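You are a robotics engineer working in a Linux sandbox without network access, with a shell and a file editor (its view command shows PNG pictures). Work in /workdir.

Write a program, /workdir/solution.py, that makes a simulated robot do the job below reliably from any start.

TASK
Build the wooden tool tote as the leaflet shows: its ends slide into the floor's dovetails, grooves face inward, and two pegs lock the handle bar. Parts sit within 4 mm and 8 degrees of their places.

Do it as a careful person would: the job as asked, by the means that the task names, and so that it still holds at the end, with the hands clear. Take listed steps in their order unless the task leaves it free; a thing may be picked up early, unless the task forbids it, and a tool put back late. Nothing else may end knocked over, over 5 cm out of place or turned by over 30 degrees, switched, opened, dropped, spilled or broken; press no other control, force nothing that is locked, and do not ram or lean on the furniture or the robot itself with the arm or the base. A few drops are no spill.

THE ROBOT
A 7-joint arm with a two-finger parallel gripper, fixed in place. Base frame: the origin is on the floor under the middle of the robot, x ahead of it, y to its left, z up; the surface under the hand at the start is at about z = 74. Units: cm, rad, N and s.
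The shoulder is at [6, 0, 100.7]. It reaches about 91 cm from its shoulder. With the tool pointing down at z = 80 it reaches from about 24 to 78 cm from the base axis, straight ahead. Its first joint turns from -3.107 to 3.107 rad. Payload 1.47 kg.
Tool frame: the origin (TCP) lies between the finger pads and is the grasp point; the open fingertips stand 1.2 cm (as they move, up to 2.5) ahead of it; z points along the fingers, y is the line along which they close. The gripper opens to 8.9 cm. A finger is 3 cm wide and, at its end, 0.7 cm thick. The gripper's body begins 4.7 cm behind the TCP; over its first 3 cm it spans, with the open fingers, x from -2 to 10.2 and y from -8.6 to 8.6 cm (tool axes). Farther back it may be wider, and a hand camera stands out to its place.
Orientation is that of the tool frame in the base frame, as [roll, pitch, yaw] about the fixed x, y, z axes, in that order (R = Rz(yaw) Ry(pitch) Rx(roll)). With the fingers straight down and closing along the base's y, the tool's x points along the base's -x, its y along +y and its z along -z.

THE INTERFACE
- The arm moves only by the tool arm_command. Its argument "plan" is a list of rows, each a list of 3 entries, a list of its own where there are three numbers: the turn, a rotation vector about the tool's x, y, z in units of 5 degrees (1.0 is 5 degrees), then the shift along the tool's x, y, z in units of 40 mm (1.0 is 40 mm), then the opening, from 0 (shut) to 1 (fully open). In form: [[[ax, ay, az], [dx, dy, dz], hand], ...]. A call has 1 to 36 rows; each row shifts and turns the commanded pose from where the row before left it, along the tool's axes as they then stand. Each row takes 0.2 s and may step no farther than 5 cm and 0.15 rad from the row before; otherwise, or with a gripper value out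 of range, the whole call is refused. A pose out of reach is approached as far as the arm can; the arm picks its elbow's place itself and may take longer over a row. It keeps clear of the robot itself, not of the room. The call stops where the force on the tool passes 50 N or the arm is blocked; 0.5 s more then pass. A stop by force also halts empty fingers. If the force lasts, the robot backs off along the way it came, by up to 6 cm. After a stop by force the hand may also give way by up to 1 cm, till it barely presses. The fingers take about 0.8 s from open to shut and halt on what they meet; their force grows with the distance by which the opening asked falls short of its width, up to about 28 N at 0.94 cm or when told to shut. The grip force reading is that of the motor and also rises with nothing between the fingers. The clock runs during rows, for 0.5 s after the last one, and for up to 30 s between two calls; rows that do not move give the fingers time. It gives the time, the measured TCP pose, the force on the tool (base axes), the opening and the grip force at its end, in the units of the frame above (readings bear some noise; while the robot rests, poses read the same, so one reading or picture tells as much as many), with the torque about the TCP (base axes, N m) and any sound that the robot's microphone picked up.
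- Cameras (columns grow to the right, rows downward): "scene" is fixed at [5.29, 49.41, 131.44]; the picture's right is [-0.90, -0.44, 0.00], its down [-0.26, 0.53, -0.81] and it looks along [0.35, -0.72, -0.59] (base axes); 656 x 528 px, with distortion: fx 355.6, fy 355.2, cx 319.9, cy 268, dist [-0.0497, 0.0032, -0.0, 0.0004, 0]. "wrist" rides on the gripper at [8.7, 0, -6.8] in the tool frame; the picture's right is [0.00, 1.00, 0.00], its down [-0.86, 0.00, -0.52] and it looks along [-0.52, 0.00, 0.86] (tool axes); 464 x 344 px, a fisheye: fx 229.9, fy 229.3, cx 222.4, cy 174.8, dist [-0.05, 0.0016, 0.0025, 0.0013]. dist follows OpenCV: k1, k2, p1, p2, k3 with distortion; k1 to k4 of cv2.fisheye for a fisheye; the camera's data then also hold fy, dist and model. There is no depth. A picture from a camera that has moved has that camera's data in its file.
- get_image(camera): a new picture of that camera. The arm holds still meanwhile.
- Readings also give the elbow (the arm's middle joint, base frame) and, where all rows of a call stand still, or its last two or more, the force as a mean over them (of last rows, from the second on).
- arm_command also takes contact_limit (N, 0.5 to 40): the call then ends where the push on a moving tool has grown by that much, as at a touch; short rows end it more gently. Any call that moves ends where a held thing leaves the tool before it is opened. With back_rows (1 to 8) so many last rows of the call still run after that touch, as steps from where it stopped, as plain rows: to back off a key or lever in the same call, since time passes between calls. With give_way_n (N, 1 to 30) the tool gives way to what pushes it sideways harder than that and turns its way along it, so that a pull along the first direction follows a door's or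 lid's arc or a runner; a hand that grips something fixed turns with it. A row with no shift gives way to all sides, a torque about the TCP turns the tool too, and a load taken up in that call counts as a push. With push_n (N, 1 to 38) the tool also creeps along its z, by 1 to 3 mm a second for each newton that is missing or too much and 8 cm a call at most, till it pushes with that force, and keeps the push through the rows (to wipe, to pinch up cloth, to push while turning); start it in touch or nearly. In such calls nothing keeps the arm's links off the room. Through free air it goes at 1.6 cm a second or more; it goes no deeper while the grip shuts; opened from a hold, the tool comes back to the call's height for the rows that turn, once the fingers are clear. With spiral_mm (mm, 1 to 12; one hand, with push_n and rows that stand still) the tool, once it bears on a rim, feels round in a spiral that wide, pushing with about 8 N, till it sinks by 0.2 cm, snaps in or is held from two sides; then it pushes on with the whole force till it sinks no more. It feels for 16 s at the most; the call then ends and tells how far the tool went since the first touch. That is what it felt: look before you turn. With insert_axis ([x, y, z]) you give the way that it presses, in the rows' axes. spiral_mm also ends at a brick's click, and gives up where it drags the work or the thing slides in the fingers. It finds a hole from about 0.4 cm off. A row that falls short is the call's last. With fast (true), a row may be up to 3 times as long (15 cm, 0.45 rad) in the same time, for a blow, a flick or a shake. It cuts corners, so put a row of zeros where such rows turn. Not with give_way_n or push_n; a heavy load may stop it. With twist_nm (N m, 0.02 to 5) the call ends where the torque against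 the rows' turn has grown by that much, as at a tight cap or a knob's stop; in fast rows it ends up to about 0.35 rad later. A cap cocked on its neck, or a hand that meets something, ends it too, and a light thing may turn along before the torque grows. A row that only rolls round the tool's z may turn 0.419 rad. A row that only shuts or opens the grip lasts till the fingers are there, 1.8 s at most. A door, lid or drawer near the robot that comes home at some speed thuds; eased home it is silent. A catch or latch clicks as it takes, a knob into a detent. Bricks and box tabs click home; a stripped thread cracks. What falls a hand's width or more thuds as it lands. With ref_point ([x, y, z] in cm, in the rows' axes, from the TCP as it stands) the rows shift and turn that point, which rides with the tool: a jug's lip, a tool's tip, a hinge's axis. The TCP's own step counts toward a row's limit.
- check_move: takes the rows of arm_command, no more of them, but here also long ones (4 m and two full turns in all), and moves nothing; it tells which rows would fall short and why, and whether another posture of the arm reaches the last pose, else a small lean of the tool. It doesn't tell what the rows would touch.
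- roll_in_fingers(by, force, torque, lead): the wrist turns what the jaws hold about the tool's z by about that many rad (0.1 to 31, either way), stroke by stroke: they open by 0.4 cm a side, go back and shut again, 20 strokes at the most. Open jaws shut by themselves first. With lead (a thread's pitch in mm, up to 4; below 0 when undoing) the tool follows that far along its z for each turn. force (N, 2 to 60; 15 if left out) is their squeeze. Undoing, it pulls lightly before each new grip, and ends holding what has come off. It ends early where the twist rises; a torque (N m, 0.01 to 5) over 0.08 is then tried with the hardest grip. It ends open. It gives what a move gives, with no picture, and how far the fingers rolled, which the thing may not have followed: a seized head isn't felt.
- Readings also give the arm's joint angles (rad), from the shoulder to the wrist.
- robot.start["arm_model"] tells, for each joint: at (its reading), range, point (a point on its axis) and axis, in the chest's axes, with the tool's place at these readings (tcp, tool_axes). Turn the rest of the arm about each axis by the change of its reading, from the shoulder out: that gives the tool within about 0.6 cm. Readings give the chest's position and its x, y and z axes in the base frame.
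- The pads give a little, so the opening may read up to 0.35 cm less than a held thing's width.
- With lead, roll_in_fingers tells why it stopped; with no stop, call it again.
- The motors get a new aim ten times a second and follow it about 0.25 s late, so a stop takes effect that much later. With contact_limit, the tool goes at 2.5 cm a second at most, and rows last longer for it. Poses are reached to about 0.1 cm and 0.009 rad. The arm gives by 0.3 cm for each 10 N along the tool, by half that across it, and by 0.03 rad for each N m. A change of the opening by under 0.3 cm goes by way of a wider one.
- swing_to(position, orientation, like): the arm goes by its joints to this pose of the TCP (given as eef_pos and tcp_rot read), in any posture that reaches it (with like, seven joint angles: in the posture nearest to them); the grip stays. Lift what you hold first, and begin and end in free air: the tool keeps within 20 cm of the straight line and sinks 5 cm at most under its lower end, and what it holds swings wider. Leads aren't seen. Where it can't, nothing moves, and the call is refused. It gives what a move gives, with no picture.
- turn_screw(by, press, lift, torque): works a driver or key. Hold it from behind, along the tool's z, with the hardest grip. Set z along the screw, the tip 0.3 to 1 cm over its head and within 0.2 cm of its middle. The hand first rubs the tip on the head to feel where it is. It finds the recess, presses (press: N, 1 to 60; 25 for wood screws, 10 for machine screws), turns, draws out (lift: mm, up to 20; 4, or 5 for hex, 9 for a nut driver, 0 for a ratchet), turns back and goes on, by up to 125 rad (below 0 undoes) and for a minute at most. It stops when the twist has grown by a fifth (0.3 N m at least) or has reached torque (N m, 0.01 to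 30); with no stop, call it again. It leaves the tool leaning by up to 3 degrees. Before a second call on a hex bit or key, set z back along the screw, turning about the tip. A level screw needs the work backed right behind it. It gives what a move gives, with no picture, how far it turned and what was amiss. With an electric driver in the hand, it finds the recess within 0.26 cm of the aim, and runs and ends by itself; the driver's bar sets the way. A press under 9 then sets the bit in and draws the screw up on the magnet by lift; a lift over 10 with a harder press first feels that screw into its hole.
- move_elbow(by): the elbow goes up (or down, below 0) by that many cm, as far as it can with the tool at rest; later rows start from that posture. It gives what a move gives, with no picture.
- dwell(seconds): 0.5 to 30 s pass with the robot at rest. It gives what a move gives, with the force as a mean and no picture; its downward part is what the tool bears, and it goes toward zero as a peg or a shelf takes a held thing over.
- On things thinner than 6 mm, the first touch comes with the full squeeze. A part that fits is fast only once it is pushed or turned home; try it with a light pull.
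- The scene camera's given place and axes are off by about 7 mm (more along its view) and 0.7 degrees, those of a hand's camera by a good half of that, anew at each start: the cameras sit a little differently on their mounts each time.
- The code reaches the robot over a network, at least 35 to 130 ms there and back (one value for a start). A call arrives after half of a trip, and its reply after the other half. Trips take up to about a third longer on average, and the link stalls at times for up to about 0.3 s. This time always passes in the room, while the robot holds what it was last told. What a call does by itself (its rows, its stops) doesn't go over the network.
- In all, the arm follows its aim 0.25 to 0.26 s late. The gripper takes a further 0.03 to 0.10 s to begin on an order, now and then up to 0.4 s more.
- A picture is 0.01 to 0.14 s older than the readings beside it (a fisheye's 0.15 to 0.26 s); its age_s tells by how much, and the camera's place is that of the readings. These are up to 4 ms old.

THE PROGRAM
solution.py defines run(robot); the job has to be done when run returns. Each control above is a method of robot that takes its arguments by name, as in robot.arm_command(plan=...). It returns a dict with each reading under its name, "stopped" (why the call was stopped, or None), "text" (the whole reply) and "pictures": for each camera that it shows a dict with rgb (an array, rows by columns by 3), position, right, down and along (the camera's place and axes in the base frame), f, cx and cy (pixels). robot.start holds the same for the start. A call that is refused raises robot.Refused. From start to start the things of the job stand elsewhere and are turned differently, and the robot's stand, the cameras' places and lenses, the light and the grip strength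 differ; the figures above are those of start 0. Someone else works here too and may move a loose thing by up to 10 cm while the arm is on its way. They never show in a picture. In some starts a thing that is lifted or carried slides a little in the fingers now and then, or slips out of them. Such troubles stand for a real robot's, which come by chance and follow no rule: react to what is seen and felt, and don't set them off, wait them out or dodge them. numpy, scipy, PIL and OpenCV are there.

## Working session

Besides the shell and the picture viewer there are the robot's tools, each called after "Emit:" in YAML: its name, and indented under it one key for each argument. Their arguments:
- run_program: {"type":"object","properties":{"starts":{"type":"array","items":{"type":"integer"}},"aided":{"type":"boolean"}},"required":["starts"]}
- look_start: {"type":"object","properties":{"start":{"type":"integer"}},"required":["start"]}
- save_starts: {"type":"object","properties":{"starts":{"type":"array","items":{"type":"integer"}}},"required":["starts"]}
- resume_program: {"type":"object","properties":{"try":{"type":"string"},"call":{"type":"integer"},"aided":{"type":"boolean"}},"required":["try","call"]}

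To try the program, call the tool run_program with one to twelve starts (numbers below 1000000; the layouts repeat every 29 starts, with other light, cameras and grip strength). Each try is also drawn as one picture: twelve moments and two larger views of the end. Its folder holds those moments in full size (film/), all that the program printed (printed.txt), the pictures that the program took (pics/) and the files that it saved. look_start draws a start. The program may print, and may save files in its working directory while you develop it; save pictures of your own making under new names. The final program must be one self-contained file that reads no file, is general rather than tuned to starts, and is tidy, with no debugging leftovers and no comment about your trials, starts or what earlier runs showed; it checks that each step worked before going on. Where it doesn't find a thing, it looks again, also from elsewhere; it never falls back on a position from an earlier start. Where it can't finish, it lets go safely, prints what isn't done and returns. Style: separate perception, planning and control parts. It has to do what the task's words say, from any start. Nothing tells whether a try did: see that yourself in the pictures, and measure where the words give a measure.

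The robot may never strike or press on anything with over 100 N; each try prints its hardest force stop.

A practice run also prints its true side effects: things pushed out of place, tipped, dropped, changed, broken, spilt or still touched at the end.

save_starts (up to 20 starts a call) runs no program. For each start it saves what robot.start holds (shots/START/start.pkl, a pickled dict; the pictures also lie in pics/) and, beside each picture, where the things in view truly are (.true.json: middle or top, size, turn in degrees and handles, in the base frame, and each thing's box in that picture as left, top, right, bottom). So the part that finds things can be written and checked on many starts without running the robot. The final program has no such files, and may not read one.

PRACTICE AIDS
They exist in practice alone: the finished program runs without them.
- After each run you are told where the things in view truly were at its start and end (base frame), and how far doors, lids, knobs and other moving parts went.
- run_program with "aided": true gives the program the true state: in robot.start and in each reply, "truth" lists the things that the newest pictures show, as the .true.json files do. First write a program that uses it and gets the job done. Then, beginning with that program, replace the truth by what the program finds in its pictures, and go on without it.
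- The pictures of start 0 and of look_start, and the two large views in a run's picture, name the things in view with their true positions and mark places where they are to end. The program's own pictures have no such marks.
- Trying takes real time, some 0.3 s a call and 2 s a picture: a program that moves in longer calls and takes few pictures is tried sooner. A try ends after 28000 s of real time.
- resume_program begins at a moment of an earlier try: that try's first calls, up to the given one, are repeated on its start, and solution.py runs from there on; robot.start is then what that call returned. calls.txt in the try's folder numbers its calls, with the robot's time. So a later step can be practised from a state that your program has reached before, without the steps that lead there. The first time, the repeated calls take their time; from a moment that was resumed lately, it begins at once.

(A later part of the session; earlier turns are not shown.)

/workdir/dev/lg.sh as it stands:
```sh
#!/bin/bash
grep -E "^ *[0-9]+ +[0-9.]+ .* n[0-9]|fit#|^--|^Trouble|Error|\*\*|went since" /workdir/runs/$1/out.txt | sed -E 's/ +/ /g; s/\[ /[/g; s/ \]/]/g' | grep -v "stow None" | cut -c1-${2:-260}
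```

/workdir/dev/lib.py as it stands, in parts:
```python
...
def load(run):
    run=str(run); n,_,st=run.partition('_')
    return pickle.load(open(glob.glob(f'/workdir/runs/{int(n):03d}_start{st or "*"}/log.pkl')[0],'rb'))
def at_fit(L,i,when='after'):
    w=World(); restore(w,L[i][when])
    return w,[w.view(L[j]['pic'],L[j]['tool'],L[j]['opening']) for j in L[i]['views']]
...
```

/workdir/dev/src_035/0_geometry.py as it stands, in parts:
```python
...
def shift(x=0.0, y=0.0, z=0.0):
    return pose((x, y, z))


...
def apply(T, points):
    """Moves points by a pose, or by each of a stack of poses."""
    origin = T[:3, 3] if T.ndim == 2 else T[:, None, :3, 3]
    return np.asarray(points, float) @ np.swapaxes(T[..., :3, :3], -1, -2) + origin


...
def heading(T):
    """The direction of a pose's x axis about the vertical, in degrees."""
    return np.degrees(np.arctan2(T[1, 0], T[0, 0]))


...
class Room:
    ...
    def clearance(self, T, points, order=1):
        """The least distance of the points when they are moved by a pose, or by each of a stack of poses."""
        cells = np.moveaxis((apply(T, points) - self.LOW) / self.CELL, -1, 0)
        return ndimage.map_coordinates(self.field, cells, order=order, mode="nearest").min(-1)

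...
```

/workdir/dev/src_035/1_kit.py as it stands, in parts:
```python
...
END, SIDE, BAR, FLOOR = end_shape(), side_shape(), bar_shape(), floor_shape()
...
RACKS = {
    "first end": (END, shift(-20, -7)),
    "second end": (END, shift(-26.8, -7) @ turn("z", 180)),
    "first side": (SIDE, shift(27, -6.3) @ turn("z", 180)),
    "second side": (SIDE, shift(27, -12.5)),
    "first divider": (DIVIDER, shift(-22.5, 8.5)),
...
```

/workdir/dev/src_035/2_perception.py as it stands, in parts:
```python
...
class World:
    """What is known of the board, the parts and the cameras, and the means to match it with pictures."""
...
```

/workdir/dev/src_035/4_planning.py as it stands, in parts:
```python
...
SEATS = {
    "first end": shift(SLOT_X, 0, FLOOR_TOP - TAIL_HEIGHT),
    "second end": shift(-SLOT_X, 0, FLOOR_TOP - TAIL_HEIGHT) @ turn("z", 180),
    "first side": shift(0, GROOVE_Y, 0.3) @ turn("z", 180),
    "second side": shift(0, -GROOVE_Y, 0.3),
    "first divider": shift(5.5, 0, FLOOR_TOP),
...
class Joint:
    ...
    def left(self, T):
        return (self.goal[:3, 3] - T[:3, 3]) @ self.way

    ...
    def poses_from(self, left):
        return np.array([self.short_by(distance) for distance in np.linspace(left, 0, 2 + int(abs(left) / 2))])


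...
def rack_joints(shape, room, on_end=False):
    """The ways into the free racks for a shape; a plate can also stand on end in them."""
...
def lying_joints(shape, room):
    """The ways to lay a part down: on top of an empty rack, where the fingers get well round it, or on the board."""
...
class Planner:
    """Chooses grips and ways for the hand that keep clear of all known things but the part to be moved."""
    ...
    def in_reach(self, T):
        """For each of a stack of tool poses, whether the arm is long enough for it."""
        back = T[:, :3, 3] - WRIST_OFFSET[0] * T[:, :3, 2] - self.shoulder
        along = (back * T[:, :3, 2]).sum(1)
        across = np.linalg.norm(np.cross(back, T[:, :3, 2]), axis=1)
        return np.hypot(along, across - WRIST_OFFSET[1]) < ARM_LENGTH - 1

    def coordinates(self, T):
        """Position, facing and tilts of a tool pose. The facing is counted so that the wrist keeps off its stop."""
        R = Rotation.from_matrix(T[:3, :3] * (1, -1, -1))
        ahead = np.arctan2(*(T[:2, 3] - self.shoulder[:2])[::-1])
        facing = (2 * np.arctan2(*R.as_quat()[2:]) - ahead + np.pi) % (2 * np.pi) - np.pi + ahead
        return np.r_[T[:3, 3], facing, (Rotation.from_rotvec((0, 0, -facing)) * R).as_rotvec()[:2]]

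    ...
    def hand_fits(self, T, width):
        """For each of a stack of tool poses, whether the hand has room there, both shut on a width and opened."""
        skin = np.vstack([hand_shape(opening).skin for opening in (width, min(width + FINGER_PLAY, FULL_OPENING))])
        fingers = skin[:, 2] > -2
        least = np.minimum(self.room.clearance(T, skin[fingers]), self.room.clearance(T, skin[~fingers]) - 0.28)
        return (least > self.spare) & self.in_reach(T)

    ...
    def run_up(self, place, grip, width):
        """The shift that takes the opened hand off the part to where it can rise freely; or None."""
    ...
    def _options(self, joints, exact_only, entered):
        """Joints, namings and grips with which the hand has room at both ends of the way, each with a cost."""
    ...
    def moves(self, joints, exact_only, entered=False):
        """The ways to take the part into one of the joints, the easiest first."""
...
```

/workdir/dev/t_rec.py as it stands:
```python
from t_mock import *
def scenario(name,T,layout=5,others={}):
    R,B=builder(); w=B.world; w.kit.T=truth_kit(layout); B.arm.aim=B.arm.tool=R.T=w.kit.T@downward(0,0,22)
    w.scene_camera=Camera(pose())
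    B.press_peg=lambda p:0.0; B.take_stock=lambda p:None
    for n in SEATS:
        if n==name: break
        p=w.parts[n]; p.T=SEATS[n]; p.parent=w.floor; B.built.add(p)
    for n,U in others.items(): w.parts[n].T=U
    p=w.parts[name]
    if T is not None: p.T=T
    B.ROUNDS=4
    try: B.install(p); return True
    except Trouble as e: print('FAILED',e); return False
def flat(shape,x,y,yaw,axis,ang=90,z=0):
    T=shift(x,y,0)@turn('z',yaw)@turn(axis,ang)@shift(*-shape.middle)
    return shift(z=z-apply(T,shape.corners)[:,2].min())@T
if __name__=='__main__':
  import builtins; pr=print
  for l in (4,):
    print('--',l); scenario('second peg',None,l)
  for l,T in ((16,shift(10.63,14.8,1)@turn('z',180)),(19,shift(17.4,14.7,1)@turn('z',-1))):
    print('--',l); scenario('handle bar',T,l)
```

```bash
cd /workdir; dev/lg.sh 035_start10 220 | sed -n '/DROP handle/,$p' | head -50
```

```text
** search DROP handle bar [29.1 7.1 12.6]
197 533.2 _att<carry n8 at [32.15 7.04 14.77] e[0.15 0.04 0.06 | -3 -1 -3] F [-0.4 -0.4 0.2] M [-0.01 -0.04 -0.] w 2.71 
198 534.3 _att<carry n1 at [32.15 7.04 14.76] e[0.15 0.04 0.05 | -3 -1 -3] F [0.2 0.1 -0.5] M [-0.06 -0.01 -0.01] w 0.00 
Trouble with the handle bar: it slipped in the fingers.
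200 540.8 _att<hover n30 at [36.97 3.87 23.03] e[-0.03 -0.13 0.03 | -5 -7 -64] F [0.6 -0.4 0.5] M [-0.01 -0.02 -0.] w 0.00 {'out of reach, approached as far as the arm can': 'row 28 (row 28: the arm is stretched; short b
203 544.0 _att<hover n12 at [25.97 -0.92 23.1] e[-0.03 0.08 0.10 | -1 2 -4] F [0.3 1.1 -0.2] M [0.01 -0.01 -0.03] w 0.00 
206 546.9 _att<hover n11 at [15.03 4.04 22.97] e[0.03 0.04 -0.03 | 3 0 -8] F [-0.1 -0.1 0.3] M [0.01 0.01 -0.] w 0.00 
 fit#112 take_stock kit[0.01 0.05 -0.02 | -0 0 1] floor s0.93 fit s0.93
** search#113 handle bar True mid [28.536 12.124 1.] up [0. 0. 1.] head -13 s0.98 b311 13s
** choose handle bar exact None checks 0 0.4s
** choose handle bar exact None checks 0 0.4s
** choose handle bar exact None checks 0 0.4s
** choose handle bar exact None checks 0 0.4s
209 571.9 _att<hover n22 at [32.62 13.58 6.92] e[0.09 -0.03 -0.04 | -4 -2 -4] F [0.2 0.8 0.] M [0.01 -0.01 0.01] w 0.00 
 fit#115 inspect kit[0.03 0.00 -0.02 | -0 0 -1] handle bar [28.56 0.31 -1.20 | 0 -0 -230] s0.98 b136 floor s0.85 fit s0.94
211 576.4 _att<push n14 at [31.68 14.84 3.12] e[-0.16 0.03 -0.07 | -3 -2 -4] F [0.4 0.6 -0.7] M [0.01 -0.02 0.02] w 0.00 co=3 
212 578.7 _att<push n9 at [29.57 13.71 3.13] e[-0.10 0.16 -0.06 | -3 -2 -3] F [0.1 1.1 -0.4] M [-0.01 -0.01 0.] w 0.00 co=6 
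213 579.9 _att<back_off n3 at [30.31 14.09 3.11] e[-0.09 0.12 -0.08 | -3 -2 -3] F [0.4 -0.8 0.4] M [-0.02 0.01 0.01] w 0.00 
214 581.7 _att<push n6 at [30.33 14.08 6.16] e[-0.07 0.11 -0.03 | -3 -2 -3] F [0.4 1.3 0.2] M [-0. 0.03 -0.02] w 0.00 
217 584.8 _att<hover n12 at [26. -0.83 22.95] e[-0.00 0.17 -0.05 | 3 5 2] F [-0.4 0.1 -0.4] M [-0.01 0.04 0.04] w 0.00 
220 587.6 _att<hover n11 at [14.99 3.99 22.85] e[-0.01 -0.01 -0.15 | -1 -5 6] F [0.9 -0.6 -0.9] M [-0.01 0.05 0.] w 0.00 
 fit#118 take_stock kit[-0.03 0.01 -0.03 | -0 0 1] first peg [0.11 -0.14 0.00 | -0 -0 1] s0.77 b10 second peg [0.02 0.22 0.00 | -0 -0 9] s0.85 b14 floor s0.87 fit s0.93
** search#119 handle bar True mid [28.38 11.677 1.] up [-0. -0. -1.] head -15 s0.97 b224 10s
** choose handle bar exact None checks 0 0.6s
** choose handle bar exact None checks 0 0.6s
** choose handle bar exact None checks 0 0.6s
** choose handle bar exact None checks 0 0.6s
223 610.0 _att<hover n22 at [31.15 13.99 6.23] e[0.15 0.04 -0.12 | -1 4 -1] F [0.6 -0.9 -0.3] M [-0.01 -0. 0.01] w 0.00 
 fit#121 inspect kit[-0.04 -0.03 -0.01 | -0 -0 -1] handle bar [28.39 -0.09 -1.20 |3117 -394 0] s0.98 b135 floor s0.86 fit s0.93
225 613.2 _att<push n7 at [30.77 13.89 4.38] e[-0.21 -0.10 0.03 | -1 4 -1] F [0. -0.1 0.6] M [0.01 0. -0.] w 0.00 co=3 
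226 615.5 _att<push n9 at [28.72 12.62 4.46] e[-0.11 -0.08 0.11 | -0 2 -1] F [-0.1 -0.1 0.5] M [0.01 0.02 0.02] w 0.00 co=6 
227 616.7 _att<back_off n3 at [29.46 13.07 4.5] e[-0.08 -0.06 0.15 | -1 4 -1] F [-0. 0. -0.2] M [-0. 0.03 -0.01] w 0.00 
228 618.7 _att<push n7 at [29.44 13.02 7.44] e[-0.11 -0.11 0.09 | 0 2 -2] F [0.1 0.4 -1.] M [0.01 0.01 -0.] w 0.00 
230 622.3 _att<hover n13 at [36.67 3.65 22.91] e[-0.33 -0.35 -0.09 | 5 -3 -5] F [0.8 0. -1.4] M [-0. 0.03 -0.01] w 0.00 
233 625.2 _att<hover n11 at [26.14 -0.92 23.13] e[0.14 0.08 0.13 | 1 2 5] F [-0.1 -0.1 0.2] M [0.03 0.01 -0.02] w 0.00 
236 628.1 _att<hover n11 at [15. 4.13 23.1] e[-0.00 0.13 0.10 | -4 4 1] F [-0.2 -0.8 -0.3] M [-0.03 0.01 -0.01] w 0.00 
 fit#125 take_stock kit[0.05 0.02 -0.01 | 0 0 0] floor s0.92 fit s0.93
** search#126 handle bar True mid [28.022 10.83 1.] up [-0. 0. 1.] head 164 s0.97 b179 13s
** choose handle bar exact None checks 0 0.6s
** choose handle bar exact None checks 0 0.7s
** choose handle bar exact None checks 0 0.6s
** choose handle bar exact None checks 0 0.6s
239 652.6 _att<hover n19 at [16.16 10.77 6.74] e[-0.06 -0.06 -0.06 | -4 1 -3] F [0.4 0.1 0.5] M [0.02 0.02 0.01] w 0.00 
 fit#128 inspect kit[0.03 -0.03 0.05 | 0 -0 1] handle bar [28.04 -0.96 -1.20 | -0 0 2857] s0.92 b159 floor s0.61 fit s0.94
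241 657.1 _att<push n14 at [16.32 10.9 2.94] e[0.12 0.06 0.14 | -4 1 -3] F [-0.1 -0.5 -0.1] M [0.01 -0.04 -0.] w 0.00 co=3 
242 659.5 _att<push n9 at [18.76 10.9 2.88] e[0.04 0.07 0.09 | -4 1 -4] F [-1. -0.1 0.4] M [0.02 0.02 0.02] w 0.00 co=6 
243 660.7 _att<back_off n3 at [17.96 10.92 2.95] e[0.07 0.09 0.15 | -3 1 -3] F [-0.4 0.3 0.1] M [-0.03 0.03 0.01] w 0.00 
244 662.4 _att<push n6 at [17.93 10.94 6.09] e[0.04 0.11 0.29 | -3 1 -3] F [0.8 -0.4 -0.4] M [-0.01 0.01 -0.01] w 0.00 
247 665.5 _att<hover n12 at [26.05 -0.86 23.09] e[0.05 0.14 0.09 | -1 5 3] F [-0. -0.4 -0.1] M [0.02 -0.04 -0.01] w 0.00 
250 668.4 _att<hover n11 at [15.1 4.05 23.07] e[0.10 0.05 0.07 | -0 -6 -3] F [-0.6 0.1 0.1] M [0.01 -0.01 -0.] w 0.00 
```

```bash
cd /workdir; dev/lg.sh 035_start6 220 | sed -n '/DROP handle/,$p' | head -30
```

```text
** search DROP handle bar [29.3 6. 12.8]
181 513.1 _att<carry n8 at [32.3 6.01 14.71] e[0.17 0.04 -0.07 | -6 -3 -4] F [-1. -1.2 -0.4] M [-0.02 -0.02 -0.02] w 2.70 
182 514.3 _att<carry n1 at [32.3 6.01 14.7] e[0.17 0.04 -0.08 | -6 -3 -4] F [-0.1 0.4 0.6] M [-0.03 -0.01 0.01] w 0.00 
Trouble with the handle bar: it slipped in the fingers.
184 521.0 _att<hover n30 at [37.09 3.93 22.97] e[0.09 -0.02 -0.03 | 4 -0 -2] F [-0.5 -0.4 -0.6] M [-0.03 0.01 0.02] w 0.00 
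187 524.0 _att<hover n11 at [25.99 -1.07 22.95] e[-0.01 -0.02 -0.05 | -1 -5 0] F [-0.4 -0.1 -0.2] M [0. 0.01 0.02] w 0.00 
190 527.0 _att<hover n11 at [14.98 3.93 22.94] e[-0.02 -0.02 -0.06 | 3 -1 -1] F [-0.3 -0.6 1.] M [0.01 0.05 0.] w 0.00 
 fit#104 take_stock kit[-0.02 -0.03 -0.04 | 0 0 2] floor s0.84 fit s0.80 LOW first peg 0.35 -27 LOW second peg 0.35 -22
 ** refit handle bar [1.56 -0.03 -0.53 | -35 -94 5] s0.96 b351 2.3s
** search#105 handle bar False mid [29.293 6.657 6.26] up [-0.008 -0.076 -0.997] head -1 s0.85 b211 13s
** search#106 first peg False mid [24.988 6.036 3.031] up [0.012 -0.019 1.] head 4 s0.43 b-24 12s
** search#107 second peg False mid [24.988 6.036 3.031] up [0.012 -0.019 1.] head 4 s0.43 b-24 12s
193 561.3 _att<hover n14 at [-23.96 -8.01 27.04] e[0.04 -0.01 0.04 | -3 0 -0] F [0.4 0.2 -0.1] M [-0. 0. -0.01] w 0.00 
196 563.9 _att<hover n9 at [0.07 -7.92 27.04] e[0.07 0.08 0.04 | -3 2 -1] F [-0.7 0.5 -1.] M [-0.01 -0.04 -0.] w 0.00 
199 566.5 _att<hover n9 at [24.15 -8. 27.04] e[0.15 -0.00 0.04 | -3 2 -1] F [-0.1 0.6 0.] M [0. -0. 0.01] w 0.00 
 fit#111 take_stock kit[-0.01 0.02 -0.03 | 0 -0 -1] floor s0.89 fit s0.83
 ** refit handle bar [2.18 -0.10 0.00 | -3 -0 -4] s0.95 b465 4.1s
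** search#112 handle bar False mid [29.339 6.675 6.353] up [-0.006 -0.067 -0.998] head -1 s0.76 b155 24s
** search#113 first peg False mid [24.886 6.076 2.999] up [-0.014 -0.007 1.] head 5 s0.41 b-36 23s
** search#114 second peg False mid [24.917 6.072 2.998] up [-0.003 -0.011 1.] head 5 s0.44 b-34 22s
202 599.2 _att<hover n10 at [11.91 -2.09 20.98] e[-0.09 -0.03 -0.02 | -0 0 2] F [-0.6 -0.2 0.7] M [0. 0.01 0.] w 0.00 
205 602.0 _att<hover n10 at [25.95 7.04 21.04] e[-0.05 0.09 0.04 | 2 3 -4] F [-0.4 -1.1 0.2] M [-0.03 0.01 0.03] w 0.00 
208 604.7 _att<hover n10 at [40.1 -2.03 21.06] e[0.10 0.02 0.06 | 1 -1 5] F [-1.1 0.1 0.1] M [0.05 -0.02 -0.01] w 0.00 
 fit#118 take_stock kit[0.00 -0.01 -0.00 | 0 0 -0] floor s0.92 fit s0.82
 ** refit handle bar [2.15 -0.03 -0.01 | 6 0 -1] s0.95 b757 6.0s
** search#119 handle bar False mid [29.319 6.611 6.38] up [-0.004 0.011 -1.] head -1 s0.74 b265 33s
** search#120 first peg False mid [24.968 6.123 2.955] up [-0.006 0.004 1.] head 3 s0.31 b-105 32s
** search#121 second peg False mid [31.102 6.052 2.925] up [0.028 -0.049 0.998] head -1 s0.32 b-133 33s
Trouble with the handle bar: it is not to be found.
211 637.1 _att<hover n8 at [36.99 3.99 23.05] e[-0.01 0.04 0.05 | -4 -3 2] F [0.4 0.1 -0.5] M [0.02 0. -0.02] w 0.00 
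```

```bash
cd /workdir/dev; cat > t_bar10.py <<'E'
from lib import *
import sys
L=load('35_10')
for i in (113,119,126):
    w,V=at_fit(L,i); p=w.parts['handle bar']
    for lee in (0,3):
        P=Planner(w,p,lee)
        def d(T): c = P.coordinates(T); return '(%.1f %.1f %.1f f%.0f t%.0f,%.0f)' % (*c[:3], *np.degrees(c[3:]))
        print(i,lee,'shoulder',np.round(P.shoulder,1),[ (len(h[0]), np.round(h[1].max(initial=0),2)) for h in P.holds])
        for h in P.holds:
            for g in h[0][:6]: print('     hold',np.round(g[:3,3],1),d(P.place@g))
        print('  racks',len(rack_joints(BAR,P.room)),'opts',len(list(P._options(rack_joints(BAR,P.room),False,False))), 'moves',len(list(itertools.islice(P.moves(rack_joints(BAR,P.room),False),20))))
        lj=lying_joints(BAR,P.room)
        print('  lying',[(np.round(j.goal[:3,3]).tolist(),len(list(P._options([j],False,False)))) for j in lj])
E
python3 t_bar10.py 2>&1 | cut -c1-400 | head -70; cat ../src/0_geometry.py | sed -n 1,217p
```

```text
113 0 shoulder [  4.3 -55.3  25.5] [(16, np.float64(5.4)), (0, np.float64(0.0))]
     hold [-8.   0.   2.4] (20.7 14.0 3.4 f167 t-0,0)
     hold [-8.   0.   2.4] (20.7 14.0 3.4 f-13 t0,-0)
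     hold [-6.3  0.   2.5] (22.4 13.6 3.5 f167 t-0,15)
     hold [-6.3  0.   2.5] (22.4 13.6 3.5 f-13 t0,-15)
     hold [-6.   0.   1.7] (22.7 13.5 2.7 f167 t-0,0)
     hold [-6.   0.   1.7] (22.7 13.5 2.7 f-13 t0,-0)
  racks 2 opts 24 moves 0
  lying [([27.0, 11.0, 1.0], 0), ([27.0, 11.0, 1.0], 0), ([27.0, 11.0, 1.0], 0), ([27.0, 11.0, 1.0], 0)]
113 3 shoulder [  4.3 -55.3  25.5] [(16, np.float64(5.4)), (0, np.float64(0.0))]
     hold [-8.   0.   1.7] (20.7 14.0 2.7 f167 t-0,0)
     hold [-8.   0.   1.7] (20.7 14.0 2.7 f-13 t0,-0)
     hold [-6.3  0.   2. ] (22.4 13.6 3.0 f167 t-0,15)
     hold [-6.3  0.   2. ] (22.4 13.6 3.0 f-13 t0,-15)
     hold [-6.   0.   1.7] (22.7 13.5 2.7 f167 t-0,0)
     hold [-6.   0.   1.7] (22.7 13.5 2.7 f-13 t0,-0)
  racks 2 opts 8 moves 0
  lying [([27.0, 11.0, 1.0], 0), ([27.0, 11.0, 1.0], 0), ([27.0, 11.0, 1.0], 0), ([27.0, 11.0, 1.0], 0)]
119 0 shoulder [  4.3 -55.3  25.5] [(25, np.float64(5.4)), (0, np.float64(0.0))]
     hold [-8.  -0.  -1.8] (20.6 13.7 2.8 f-15 t0,0)
     hold [-8.  -0.  -1.8] (20.6 13.7 2.8 f165 t-0,-0)
     hold [-8.3 -0.  -2.8] (20.3 13.8 3.8 f-15 t0,-15)
     hold [-8.3 -0.  -2.8] (20.3 13.8 3.8 f165 t-0,15)
     hold [-7.7  0.  -2. ] (21.0 13.6 3.0 f-15 t0,15)
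     hold [-7.7  0.  -2. ] (21.0 13.6 3.0 f165 t-0,-15)
  racks 2 opts 24 moves 0
  lying [([27.0, 11.0, 1.0], 0), ([27.0, 11.0, 1.0], 0), ([27.0, 11.0, 1.0], 0), ([27.0, 11.0, 1.0], 0)]
119 3 shoulder [  4.3 -55.3  25.5] [(25, np.float64(5.4)), (0, np.float64(0.0))]
     hold [-8.  -0.  -1.7] (20.6 13.7 2.7 f-15 t0,0)
     hold [-8.  -0.  -1.7] (20.6 13.7 2.7 f165 t-0,-0)
     hold [-8.3 -0.  -2. ] (20.3 13.8 3.0 f-15 t0,-15)
     hold [-8.3 -0.  -2. ] (20.3 13.8 3.0 f165 t-0,15)
     hold [-7.7  0.  -2. ] (21.0 13.6 3.0 f-15 t0,15)
     hold [-7.7  0.  -2. ] (21.0 13.6 3.0 f165 t-0,-15)
  racks 2 opts 16 moves 0
  lying [([27.0, 11.0, 1.0], 0), ([27.0, 11.0, 1.0], 0), ([27.0, 11.0, 1.0], 0), ([27.0, 11.0, 1.0], 0)]
126 0 shoulder [  4.3 -55.3  25.5] [(28, np.float64(5.4)), (0, np.float64(0.0))]
     hold [-8.   0.   1.7] (35.7 8.6 2.7 f-16 t-0,-0)
     hold [-8.   0.   1.7] (35.7 8.6 2.7 f164 t0,0)
     hold [-7.7  0.   2. ] (35.4 8.7 3.0 f-16 t-0,-15)
     hold [-7.7  0.   2. ] (35.4 8.7 3.0 f164 t0,15)
     hold [2.7 0.  2. ] (25.5 11.6 3.0 f-16 t-0,15)
     hold [2.7 0.  2.1] (25.5 11.6 3.1 f164 t0,-15)
  racks 2 opts 8 moves 0
  lying [([27.0, 11.0, 1.0], 0), ([27.0, 11.0, 1.0], 0), ([27.0, 11.0, 1.0], 0), ([27.0, 11.0, 1.0], 0)]
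126 3 shoulder [  4.3 -55.3  25.5] [(28, np.float64(5.4)), (0, np.float64(0.0))]
     hold [-8.   0.   1.7] (35.7 8.6 2.7 f-16 t-0,-0)
     hold [-8.   0.   1.7] (35.7 8.6 2.7 f164 t0,0)
     hold [-7.7  0.   2. ] (35.4 8.7 3.0 f-16 t-0,-15)
     hold [-7.7  0.   2. ] (35.4 8.7 3.0 f164 t0,15)
     hold [2.7 0.  2. ] (25.5 11.6 3.0 f-16 t-0,15)
     hold [2.7 0.  2.1] (25.5 11.6 3.1 f164 t0,-15)
  racks 2 opts 8 moves 0
  lying [([27.0, 11.0, 1.0], 0), ([27.0, 11.0, 1.0], 0), ([27.0, 11.0, 1.0], 0), ([27.0, 11.0, 1.0], 0)]
"""Builds the knock-down tool tote: ends, sides, dividers, handle bar, pegs.

Lengths are in cm and poses are 4x4 matrices. The kit frame lies on top of the board under the
middle of the tote's floor: x runs along the floor, y towards the leaflet, z up.
"""
import collections
import contextlib
import copy
import functools
import itertools
import operator

import cv2
import numpy as np
from scipy import ndimage
from scipy.spatial import ConvexHull, cKDTree
from scipy.spatial.transform import Rotation


class Trouble(Exception):
    """A step did not work."""


# ======================================================================================
# Geometry
# ======================================================================================

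def pose(position=(0, 0, 0), axes=None):
    T = np.eye(4)
    T[:3, 3] = position
    if axes is not None:
        T[:3, :3] = axes
    return T


def shift(x=0.0, y=0.0, z=0.0):
    return pose((x, y, z))


def turn(axis, degrees):
    return pose(axes=Rotation.from_euler(axis, degrees, degrees=True).as_matrix())


def from_vector(v):
    """The pose with shift v[:3] and rotation vector v[3:]."""
    return pose(v[:3], Rotation.from_rotvec(v[3:]).as_matrix())


def to_vector(T):
    return np.r_[T[:3, 3], Rotation.from_matrix(T[:3, :3]).as_rotvec()]


def inverse(T):
    return pose(-T[:3, :3].T @ T[:3, 3], T[:3, :3].T)


def apply(T, points):
    """Moves points by a pose, or by each of a stack of poses."""
    origin = T[:3, 3] if T.ndim == 2 else T[:, None, :3, 3]
    return np.asarray(points, float) @ np.swapaxes(T[..., :3, :3], -1, -2) + origin


def poses(positions, rotations):
    """A stack of poses."""
    T = np.tile(np.eye(4), (len(positions), 1, 1))
    T[:, :3, 3], T[:, :3, :3] = positions, rotations.as_matrix()
    return T


def between(A, B, share):
    """The pose that lies the given share of the way from A to B."""
    return A @ from_vector(share * to_vector(inverse(A) @ B))


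def gap(A, B):
    """How far apart two poses are, counting a turn by what it does at 10 cm."""
    return np.linalg.norm(to_vector(inverse(A) @ B) * (1, 1, 1, 10, 10, 10))


def at_height(T, z):
    return shift(z=z - T[2, 3]) @ T


def heading(T):
    """The direction of a pose's x axis about the vertical, in degrees."""
    return np.degrees(np.arctan2(T[1, 0], T[0, 0]))


def unit(v):
    return v / (np.linalg.norm(v, axis=-1, keepdims=True) + 1e-12)


def box(x0, x1, y0, y1, z0, z1):
    return np.array(list(itertools.product((x0, x1), (y0, y1), (z0, z1))), float)


def prism(axis, low, high, outline):
    return np.array([np.insert(np.array(p, float), axis, t) for t in (low, high) for p in outline])


def mirrored(solids, axis):
    """The solids together with their mirror images."""
    return solids + [s * np.where(np.arange(3) == axis, -1, 1) for s in solids]


class Solid:
    """A union of convex pieces, each given by its corners."""

    def __init__(self, pieces):
        self.pieces = pieces
        self.hulls = [ConvexHull(p) for p in pieces]
        self.planes = [h.equations[np.unique(h.equations.round(5) + 0.0, axis=0, return_index=True)[1]]
                       for h in self.hulls]
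        self.corners = np.vstack(pieces)
        self.low, self.high = self.corners.min(0), self.corners.max(0)
        self.size = self.high - self.low
        self.middle = (self.low + self.high) / 2
        self.bounds = np.c_[np.r_[np.eye(3), -np.eye(3)], np.r_[-self.high, self.low]]

    def distance(self, points):
        """About how far the points lie outside the solid; negative inside."""
        return np.min([(points @ E[:, :3].T + E[:, 3]).max(-1) for E in self.planes], axis=0)

    def surface(self, count):
        """About so many points spread over the outside, and the normals there, as long as each point's area."""
        triangles = np.vstack([p[h.simplices] for p, h in zip(self.pieces, self.hulls)])
        normals = np.vstack([h.equations[:, :3] for h in self.hulls])
        sides = triangles[:, 1:] - triangles[:, :1]
        areas = np.cumsum(np.linalg.norm(np.cross(sides[:, 0], sides[:, 1]), axis=1) / 2)
        k = np.arange(count) + 0.5
        which = np.searchsorted(areas, k / count * areas[-1])
        spot = np.outer(k, (0.7549, 0.5698)) % 1
        spot = np.where(spot.sum(1, keepdims=True) > 1, 1 - spot, spot)
        points = triangles[which, 0] + np.einsum("nk,nkd->nd", spot, sides[which])
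        outer = self.distance(points + 0.02 * normals[which]) > 0
        return points[outer], normals[which][outer] * areas[-1] / count

    def hides(self, points, eye, grow=-0.015):
        """Which of the points cannot be seen from the eye."""
        hidden = np.zeros(len(points), bool)
        near = np.flatnonzero(self._crosses(self.bounds, points, eye, max(grow, 0)))
        if len(near):
            hidden[near] = np.any([self._crosses(E, points[near], eye, grow) for E in self.planes], axis=0)
        return hidden

    @staticmethod
    def _crosses(planes, points, eye, grow):
        a = planes[:, :3] @ points.T + (planes[:, 3:] - grow)
        b = (planes[:, :3] @ eye + planes[:, 3] - grow)[:, None]
        t = a / np.where(np.abs(a - b) < 1e-12, 1e-12, a - b)
        enter = np.where(a > 0, np.where(b > 0, 2, t), 0).max(0)
        leave = np.where((a <= 0) & (b > 0), t, 1).min(0)
        return enter < leave


class Shape(Solid):
    """A solid with points along its outer edges, to be matched with pictures."""

    def __init__(self, pieces, gap=0.25):
        super().__init__(pieces)
        points, steps, faces = [], [], []
        for corners, hull in zip(pieces, self.hulls):
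            for i, k in itertools.product(range(len(hull.simplices)), range(3)):
                j = hull.neighbors[i, k]
                a, b = corners[np.delete(hull.simplices[i], k)]
                length = np.linalg.norm(b - a)
                if j > i and hull.equations[i, :3] @ hull.equations[j, :3] < 0.9 and length > 0.3:
                    n = max(1, round(length / gap))
                    points.append(a + np.outer((np.arange(n) + 0.5) / n, b - a))
                    steps.append(np.tile((b - a) / n, (n, 1)))
                    faces.append(np.tile(hull.equations[[i, j], :3], (n, 1, 1)))
        lines = np.repeat(np.arange(len(points)), [len(p) for p in points])
        points, steps = np.vstack(points), np.vstack(steps)
        across = unit(np.cross(steps, (0.31, 0.53, 0.79)))
        other = np.cross(unit(steps), across)
        angles = np.arange(24)[:, None, None] * np.pi / 12
        ring = points + 0.02 * (np.cos(angles) * across + np.sin(angles) * other)
        outer = (self.distance(ring) <= 1e-9).mean(0) < 0.43
        self.points, self.steps, self.lines = points[outer], steps[outer], lines[outer]
        self.faces = np.vstack(faces)[outer]
        self.skin = np.vstack([self.corners, self.points[::max(1, round(0.75 / gap))], self.surface(400)[0]])

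    def turned(self, axis, degrees):
        """The motion that turns the shape about its middle."""
        return shift(*self.middle) @ turn(axis, degrees) @ shift(*-self.middle)


class Room:
    """How far the places around the board lie from the table and from the given solids, up to 3 cm."""
    LOW, HIGH, CELL, RANGE = np.array([-54.0, -32.0, -3.0]), np.array([54.0, 32.0, 32.0]), 0.5, 3.0

    def __init__(self, table_z, solids):
        self.axes = axes = [np.arange(a, b + 0.01, self.CELL, dtype=np.float32) for a, b in zip(self.LOW, self.HIGH)]
        self.field = np.tile(np.minimum(axes[2] - table_z, self.RANGE), (len(axes[0]), len(axes[1]), 1))
        for solid, T in solids:
            for corners, planes in zip(solid.pieces, solid.planes):
                corners, planes = apply(T, corners), (planes @ inverse(T)).astype(np.float32)
                block = tuple(slice(*np.searchsorted(axis, (low - self.RANGE, high + self.RANGE)))
                              for axis, low, high in zip(axes, corners.min(0), corners.max(0)))
                x, y, z = np.ix_(*(axis[part] for axis, part in zip(axes, block)))
                outside = functools.reduce(np.maximum, (a * x + b * y + (c * z + d) for a, b, c, d in planes))
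                self.field[block] = np.minimum(self.field[block], outside)

    def clearance(self, T, points, order=1):
        """The least distance of the points when they are moved by a pose, or by each of a stack of poses."""
        cells = np.moveaxis((apply(T, points) - self.LOW) / self.CELL, -1, 0)
        return ndimage.map_coordinates(self.field, cells, order=order, mode="nearest").min(-1)

    def lowered(self, T, points):
        """The stack of poses, each let down from above till one of the points meets something."""
        tops = np.where(self.field < 0.1, self.axes[2], self.LOW[2]).max(2)
        moved = apply(T, points)
        cells = np.moveaxis((moved[..., :2] - self.LOW[:2]) / self.CELL, -1, 0)
        T = T.copy()
        T[:, 2, 3] += (ndimage.map_coordinates(tops, cells, order=0, mode="nearest") - moved[..., 2]).max(1)
        return T
```

```bash
cd /workdir/dev; cat > t_bar10b.py <<'E'
from lib import *
L=load('35_10')
for i in (113,119,126):
    w,V=at_fit(L,i); p=w.parts['handle bar']; P=Planner(w,p,0)
    res=collections.Counter()
    for _,joint,naming,grip,width in P._options(rack_joints(BAR,P.room),False,False):
        place=P.place@naming
        a=P.hand_fits(joint.poses_from(joint.left(joint.mouth))@grip,width).all()
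        b=P.run_up(place,grip,width) is not None; c=P.run_up(joint.goal,grip,width) is not None
        r=P.in_reach(np.array([shift(z=z)@place@grip for z in (0,4,8,14)]))
        res[(bool(a),b,c,tuple(r.tolist()))]+=1
    print(i,dict(res))
E
python3 t_bar10b.py; cat t_rec2.py | head -50; cat layouts.txt | head -32
```

```text
113 {(True, False, True, (True, False, False, False)): 24}
119 {(True, False, False, (True, False, False, False)): 4, (True, False, True, (True, True, False, False)): 8, (True, False, True, (True, True, True, False)): 8, (True, False, True, (True, False, False, False)): 4}
126 {(True, False, True, (True, True, True, False)): 8}
from t_rec import *
import io,contextlib
def go(label,name,T,layout=5,others={}):
    buf=io.StringIO(); t=time.time()
    with contextlib.redirect_stdout(buf): ok=scenario(name,T,layout,others)
    L=[l for l in buf.getvalue().split('\n') if l and 'leans' not in l and ' None ' not in l]
    print('==',label,ok,'%.0fs'%(time.time()-t)); print(''.join('     '+l[:140]+'\n' for l in L[:6]),end='',flush=True)
if __name__=='__main__':
    go('end flat front','first end',flat(END,-2,-12,80,'y'))
    go('end flat on floor','first end',flat(END,0,0,20,'y',z=1.8))
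    go('end flat on floor b','second end',flat(END,-2,0,170,'y',-90,z=1.8))
    go('side flat on floor','first side',flat(SIDE,0,0,3,'x',z=1.8))
    go('side flat on floor b','first side',flat(SIDE,0,0,3,'x',-90,z=1.8))
    go('side flat front','second side',flat(SIDE,5,-11,3,'x'))
    go('side flat right','first side',flat(SIDE,27.5,0,0,'x'))
    go('divider flat board','first divider',flat(DIVIDER,-15,11,30,'y'))
    go('divider flat in tote','first divider',flat(DIVIDER,0,0,90,'y',z=1.8))
    go('divider flat on sides','first divider',flat(DIVIDER,0,0,5,'y',z=7.5))
    go('peg flat','first peg',flat(PEG,19,2,30,'y'))
    go('peg flat b','first peg',flat(PEG,19,2,30,'x',80))
    go('peg in tote','second peg',flat(PEG,-3,2.5,90,'y',z=1.8))
    go('bar rolled','handle bar',flat(BAR,10,-11,3,'x'))
START 0 floor [44.5, 0.0, 76.1] -90.0 [75.2, 77.0] shoulder in kit [ -0.  -38.5] eef [35.98, 14.59, 104.19] [3.142, 0.0, -3.141] chest [-0.0, 0.02, 100.7] scene [  5.29  49.41 131.44] [1.079, -0.578, -0.483, 2.285, -0.262, 1.386, -2.429]
    oak handle bar     0.0   11.8   2.2 yaw    0.0 [30.6, 2.0, 2.0] 0
    oak peg           25.0    6.0   2.9 yaw    0.0 [1.2, 2.4, 5.0] 0
    oak peg           31.0    6.0   2.9 yaw    0.0 [1.2, 2.4, 5.0] 0
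    tote board         0.0    0.0   0.6 yaw    0.0 [78.0, 30.0, 3.6] 0
    tote divider     -33.5   -7.0   2.8 yaw    0.0 [0.8, 10.9, 5.7] 0
    tote divider     -22.5    8.5   2.8 yaw    0.0 [0.8, 10.9, 5.7] 0
    tote divider     -30.0    8.5   2.8 yaw    0.0 [0.8, 10.9, 5.7] 0
    tote end         -20.0   -7.0   7.2 yaw    0.0 [1.2, 13.8, 14.5] 0
    tote end         -26.8   -7.0   7.2 yaw -180.0 [1.2, 13.8, 14.5] 0
    tote side         27.0  -12.5   3.6 yaw    0.0 [22.9, 1.0, 7.2] 0
    tote side         27.0   -6.3   3.6 yaw -180.0 [22.9, 1.0, 7.2] 0
START 1 floor [42.1, 35.0, 76.1] -45.0 [75.2, 77.0] shoulder in kit [ -0.8 -50.3] eef [8.94, 41.11, 105.61] [3.142, 0.0, -3.142] chest [-0.01, -0.01, 100.7] scene [ 22.06  64.74 147.15] [1.489, -0.227, 0.009, 2.025, 0.002, 1.344, -1.644]
    oak handle bar     0.0   11.7   2.2 yaw    0.0 [30.6, 2.0, 2.0] 0
    oak peg           25.0    6.0   2.9 yaw    0.0 [1.2, 2.4, 5.0] 0
    oak peg           31.0    5.9   2.9 yaw    0.0 [1.2, 2.4, 5.0] 0
    tote divider     -33.5   -7.1   2.8 yaw    0.0 [0.8, 10.9, 5.7] 0
    tote divider     -22.5    8.5   2.8 yaw    0.0 [0.8, 10.9, 5.7] 0
    tote divider     -30.0    8.5   2.8 yaw    0.0 [0.8, 10.9, 5.7] 0
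    tote end         -20.0   -7.0   7.2 yaw    0.0 [1.2, 13.8, 14.5] 0
    tote end         -26.8   -7.0   7.2 yaw -180.0 [1.2, 13.8, 14.5] 0
    tote side         26.9  -12.5   3.6 yaw    0.0 [22.9, 1.0, 7.2] 0
    tote side         26.9   -6.3   3.6 yaw -180.0 [22.9, 1.0, 7.2] 0
START 2 floor [38.5, 38.5, 76.1] -45.0 [75.2, 77.0] shoulder in kit [  4.2 -50.2] eef [44.14, 30.05, 104.61] [-3.141, 0.0, 3.141] chest [0.0, -0.01, 100.7] scene [ 40.05  64.6  131.21] [0.627, 0.021, 0.04, 1.789, -0.002, 1.332, -2.473]
    oak handle bar     0.0   11.9   2.2 yaw    0.0 [30.6, 2.0, 2.0] 0
    oak peg           25.0    6.1   2.9 yaw    0.0 [1.2, 2.4, 5.0] 0
    oak peg           31.0    6.1   2.9 yaw    0.0 [1.2, 2.4, 5.0] 0
    tote board         0.0    0.0   0.6 yaw    0.0 [78.0, 30.0, 3.6] 0
    tote divider     -33.5   -6.9   2.8 yaw    0.0 [0.8, 10.9, 5.7] 0
    tote divider     -22.6    8.6   2.8 yaw    0.0 [0.8, 10.9, 5.7] 0
    tote divider     -30.1    8.6   2.8 yaw    0.0 [0.8, 10.9, 5.7] 0
    tote end         -20.0   -7.0   7.2 yaw    0.0 [1.2, 13.8, 14.5] 0
```

```bash
cd /workdir/dev; cat t_rec.py; grep -o 'START [0-9]* \|shoulder in kit \[[^]]*\]' layouts.txt | paste - - | tr -s ' ' | paste - - - 
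```

```text
from t_mock import *
def scenario(name,T,layout=5,others={}):
    R,B=builder(); w=B.world; w.kit.T=truth_kit(layout); B.arm.aim=B.arm.tool=R.T=w.kit.T@downward(0,0,22)
    w.scene_camera=Camera(pose())
    B.press_peg=lambda p:0.0; B.take_stock=lambda p:None
    for n in SEATS:
        if n==name: break
        p=w.parts[n]; p.T=SEATS[n]; p.parent=w.floor; B.built.add(p)
    for n,U in others.items(): w.parts[n].T=U
    p=w.parts[name]
    if T is not None: p.T=T
    B.ROUNDS=4
    try: B.install(p); return True
    except Trouble as e: print('FAILED',e); return False
def flat(shape,x,y,yaw,axis,ang=90,z=0):
    T=shift(x,y,0)@turn('z',yaw)@turn(axis,ang)@shift(*-shape.middle)
    return shift(z=z-apply(T,shape.corners)[:,2].min())@T
if __name__=='__main__':
  import builtins; pr=print
  for l in (4,):
    print('--',l); scenario('second peg',None,l)
  for l,T in ((16,shift(10.63,14.8,1)@turn('z',180)),(19,shift(17.4,14.7,1)@turn('z',-1))):
    print('--',l); scenario('handle bar',T,l)
START 0 	shoulder in kit [ -0. -38.5]	START 1 	shoulder in kit [ -0.8 -50.3]	START 2 	shoulder in kit [ 4.2 -50.2]
START 3 	shoulder in kit [ 10. -38.5]	START 4 	shoulder in kit [ 14.2 -55.2]	START 5 	shoulder in kit [ 4.2 -45.3]
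START 6 	shoulder in kit [ -0. -38.5]	START 7 	shoulder in kit [ 4.2 -50.2]	START 8 	shoulder in kit [ 10. -38.5]
START 9 	START 10 	shoulder in kit [ 4.2 -55.3]	START 11 	shoulder in kit [ 14.3 -45.3]	START 12 
START 13 	shoulder in kit [ 4.2 -50.2]	START 14 	shoulder in kit [ 9.3 -50.3]	START 15 	shoulder in kit [ 15. -43.5]
START 16 	shoulder in kit [ 5. -38.5]	START 17 	shoulder in kit [ 19.2 -50.2]	START 18 	shoulder in kit [ -0.7 -45.3]
START 19 	shoulder in kit [ 4.2 -50.2]	START 20 	shoulder in kit [ -0.8 -55.2]	START 21 	shoulder in kit [ 14.2 -50.3]
START 22 	shoulder in kit [ 4.2 -45.3]	START 23 	START 24 	shoulder in kit [ -0.8 -50.3]	START 25 
shoulder in kit [ -0.8 -50.3]	START 26 	shoulder in kit [ -0. -38.5]	START 27 	shoulder in kit [ 4.2 -50.2]	START 28 
shoulder in kit [ 4.2 -50.2]			
```

```bash
cd /workdir/dev; cat t_mock.py
```

```text
from lib import *
import sys
d=pickle.load(open('/workdir/shots/5/start.pkl','rb'))
class Mock:
    Refused=KeyError
    def __init__(s): s.start=d; s.T=tool_of(d); s.w=8.9; s.t=0; s.n=0; s.width=1; s.hook=lambda s,kw:None
    def r(s,stop=None): s.n+=1; return dict(eef_pos=s.T[:3,3],tcp_rot=Rotation.from_matrix(s.T[:3,:3]).as_euler('xyz'),width=s.w,stopped=stop,text='every row is in reach',pictures={'wrist':d['pictures']['wrist'],'scene':d['pictures']['scene']})
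    def arm_command(s,plan,**kw):
        assert 1<=len(plan)<=36
        stop=s.hook(s,kw)
        if stop=='stop': return s.r('touch')
        for a,b,h in plan:
            assert np.linalg.norm(a)*np.radians(5)<=.15 and np.linalg.norm(b)*4<=5
            s.T=s.T@from_vector(np.r_[np.array(b)*4,np.array(a)*np.radians(5)]); s.w=h*8.92 if h>0 else s.width; s.t+=.2
        s.t+=.5; return s.r()
    def check_move(s,plan): assert len(plan)<=36; return s.r()
    def dwell(s,seconds): s.t+=seconds; return s.r()
    def get_image(s,camera): s.t+=.2; return s.r()
    def swing_to(s,position,orientation,like): s.T=pose(position,Rotation.from_euler('xyz',orientation).as_matrix()); return s.r()
def builder():
    R=Mock(); B=Builder(R)
    World.fit=lambda self,*a,**k: collections.defaultdict(lambda:Support(.9,50))
    World.refit=lambda *a,**k: Support(.9,50)
    World.learn_spread=lambda *a:None; World.guess_kit=lambda s,v:(.8,truth_kit(5))
    g=B.arm.grip
    def grip(w): R.width=w; return g(w)
    B.arm.grip=grip
    ch=B.choose
    def choose(planner,joints,exact_only,entered=False):
        t=time.time(); m=ch(planner,joints,exact_only,entered)
        def dd(T): c = planner.coordinates(T); return '(%.1f %.1f %.1f f%.0f t%.0f,%.0f)' % (*c[:3], *np.degrees(c[3:]))
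        print('%.0f'%R.t,planner.part.name,'exact' if exact_only else 'stow','entered' if entered else '', m and 'w%.1f %s -> %s' % (m.width, dd(planner.place @ m.naming @ m.grip), dd(m.joint.goal @ m.grip)),'%.1fs'%(time.time()-t)); return m
    B.choose=choose
    return R,B
if __name__=='__main__':
    R,B=builder(); B.build(); print(R.t,R.n)
```

```bash
cd /workdir/dev; cat > t_rand.py <<'E'
from t_rec import *
import io,contextlib
name=sys.argv[1]; N=int(sys.argv[2]); rng=np.random.default_rng(int(sys.argv[3]))
shape=RACKS[name][0]
n=0
while n<N:
    lay=int(rng.choice([4,10,20,14]))
    w=World()
    for k in SEATS:
        if k==name: break
        w.parts[k].T=SEATS[k]
    room=w.room(w.parts[name])
    T=flat(shape,rng.uniform(-36,36),rng.uniform(-14,14),rng.uniform(0,360),'x' if shape in (BAR,SIDE) else 'y',rng.choice([0,90]) if shape is BAR else rng.choice([-90,90]))
    if room.clearance(shift(z=.35)@T,shape.skin)<0.05 or apply(T,shape.corners)[:,1].max()>17: continue
    n+=1
    buf=io.StringIO(); t=time.time()
    with contextlib.redirect_stdout(buf):
        try: ok=scenario(name,T,lay)
        except Exception as e: ok=repr(e)
    Ls=[l for l in buf.getvalue().split('\n') if l and ' None ' not in l]
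    print('==',lay,np.round(apply(T,shape.middle)[:2],1),'%.0f'%heading(T),ok,len(Ls),'%.0fs'%(time.time()-t),'' if ok is True else Ls[-2:],flush=True)
E
ls ../shots | tr '\n' ' '; timeout 560 python3 t_rand.py 'handle bar' 24 1 | cut -c1-220
```

```text
0 1 10 11 12 13 14 15 16 17 18 19 2 20 21 22 23 24 25 26 27 28 3 4 5 6 7 8 9 == 4 [26.  10.5] 170 KeyError('ft_force') 1 1s ['0 handle bar exact  w2.0 (23.1 11.1 2.7 f170 t-0,-0) -> (14.5 -1.7 12.9 f-0 t90,0) 0.4s']
== 14 [20.5 -5.7] -83 KeyError('ft_force') 1 1s ['0 handle bar exact  w2.0 (20.2 -2.8 2.7 f97 t0,-0) -> (14.5 -1.7 12.8 f0 t90,-0) 0.4s']
== 10 [  6.1 -12.2] 19 KeyError('ft_force') 1 1s ['0 handle bar exact  w2.0 (3.3 -13.1 2.7 f19 t-0,0) -> (14.5 -1.7 12.8 f180 t-90,-0) 0.6s']
== 14 [-26.1  13.5] 1 KeyError('ft_force') 1 2s ['0 handle bar exact  w2.0 (-18.1 13.7 2.9 f181 t-0,0) -> (19.5 -0.0 14.8 f180 t-0,0) 0.8s']
== 14 [32.   8.7] -7 KeyError('ft_force') 1 1s ['0 handle bar exact  w2.0 (38.0 8.0 2.7 f-7 t-0,-0) -> (17.5 -0.0 14.5 f0 t-0,-0) 0.3s']
== 14 [5.4 8.1] -179 False 5 11s ['Trouble with the handle bar: there is no way to grip the handle bar.', 'FAILED the handle bar is not in its place']
== 20 [ -0.2 -11.3] -175 KeyError('ft_force') 1 1s ['0 handle bar exact  w2.0 (-3.2 -11.5 4.3 f185 t-0,-0) -> (14.5 -0.0 16.1 f0 t-0,-0) 0.4s']
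== 4 [ -9.2 -10.7] -171 KeyError('ft_force') 1 1s ['0 handle bar exact  w2.0 (-12.5 -11.2 3.0 f189 t-0,15) -> (14.8 -2.0 12.9 f15 t90,-0) 0.6s']
== 20 [-34.3 -13.7] 118 KeyError('ft_force') 1 1s ['0 handle bar exact  w2.0 (-32.9 -16.4 2.7 f118 t-0,0) -> (14.5 -1.7 12.8 f180 t-90,-0) 0.6s']
== 14 [-34.8  -1.7] 17 KeyError('ft_force') 1 4s ['0 handle bar exact  w2.0 (-32.0 -0.8 2.7 f197 t-0,0) -> (14.5 0.0 14.5 f180 t-0,0) 1.9s']
== 10 [-23.1 -13. ] -83 KeyError('ft_force') 1 1s ['0 handle bar exact  w2.0 (-22.7 -15.9 2.7 f97 t-0,0) -> (14.5 0.0 14.5 f180 t-0,0) 0.5s']
== 14 [28.8 -0. ] -150 KeyError('ft_force') 1 1s ['0 handle bar exact  w2.0 (26.2 -1.5 2.7 f30 t0,-0) -> (14.5 -1.7 12.8 f180 t-90,0) 0.3s']
== 14 [-30.7   0.5] 10 KeyError('ft_force') 1 5s ['0 handle bar exact  w2.0 (-27.8 1.0 2.7 f190 t0,-0) -> (14.5 -1.7 12.8 f180 t-90,0) 2.3s']
== 4 [28.3 -1.5] 154 KeyError('ft_force') 1 1s ['0 handle bar exact  w2.0 (25.6 -0.2 2.7 f154 t-0,-0) -> (14.5 -1.7 12.8 f-0 t90,-0) 0.3s']
== 10 [19. -7.] 94 KeyError('ft_force') 1 1s ['0 handle bar exact  w2.0 (19.2 -10.0 2.7 f94 t0,-0) -> (14.5 0.0 14.5 f180 t-0,-0) 0.4s']
== 20 [33.7 -2.5] 171 KeyError('ft_force') 1 1s ['0 handle bar exact  w2.0 (36.7 -2.9 2.7 f-9 t0,0) -> (14.5 0.0 14.5 f0 t0,0) 0.4s']
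== 10 [24.6  1.9] -33 KeyError('ft_force') 1 1s ['0 handle bar exact  w2.0 (27.1 0.3 2.7 f-33 t-0,0) -> (14.5 -1.7 12.8 f0 t90,0) 0.3s']
== 10 [ -3.2 -13.7] -173 KeyError('ft_force') 1 1s ['0 handle bar exact  w2.0 (-0.2 -13.4 2.7 f7 t0,-0) -> (14.5 -1.7 12.8 f0 t90,-0) 0.7s']
== 4 [ -3.  -11.7] 5 KeyError('ft_force') 1 1s ['0 handle bar exact  w2.0 (-6.0 -11.9 4.1 f185 t-0,0) -> (14.5 -0.0 16.0 f-0 t-0,0) 0.5s']
== 14 [34.7 -2.4] -2 KeyError('ft_force') 1 1s ['0 handle bar exact  w2.0 (37.7 -2.5 2.7 f-2 t-0,-0) -> (14.5 -0.0 14.5 f0 t-0,-0) 0.4s']
== 4 [20.4 -9. ] 176 KeyError('ft_force') 1 1s ['0 handle bar exact  w2.0 (17.4 -8.8 2.7 f176 t-0,-0) -> (14.5 -0.0 14.5 f-0 t-0,-0) 0.3s']
== 4 [  7.4 -11.7] -149 KeyError('ft_force') 1 1s ['0 handle bar exact  w2.0 (4.8 -13.2 2.7 f31 t0,-0) -> (14.5 -1.7 12.9 f180 t-90,-0) 0.4s']
== 4 [33.6 -0.3] 164 KeyError('ft_force') 1 1s ['0 handle bar exact  w2.0 (36.4 -1.2 2.7 f-16 t0,-0) -> (14.5 -1.7 12.8 f0 t90,-0) 0.4s']
== 14 [-33.3  -0.1] -177 KeyError('ft_force') 1 4s ['0 handle bar exact  w2.0 (-30.3 0.0 2.7 f183 t-0,-0) -> (14.5 0.0 14.5 f180 t-0,-0) 2.0s']
```

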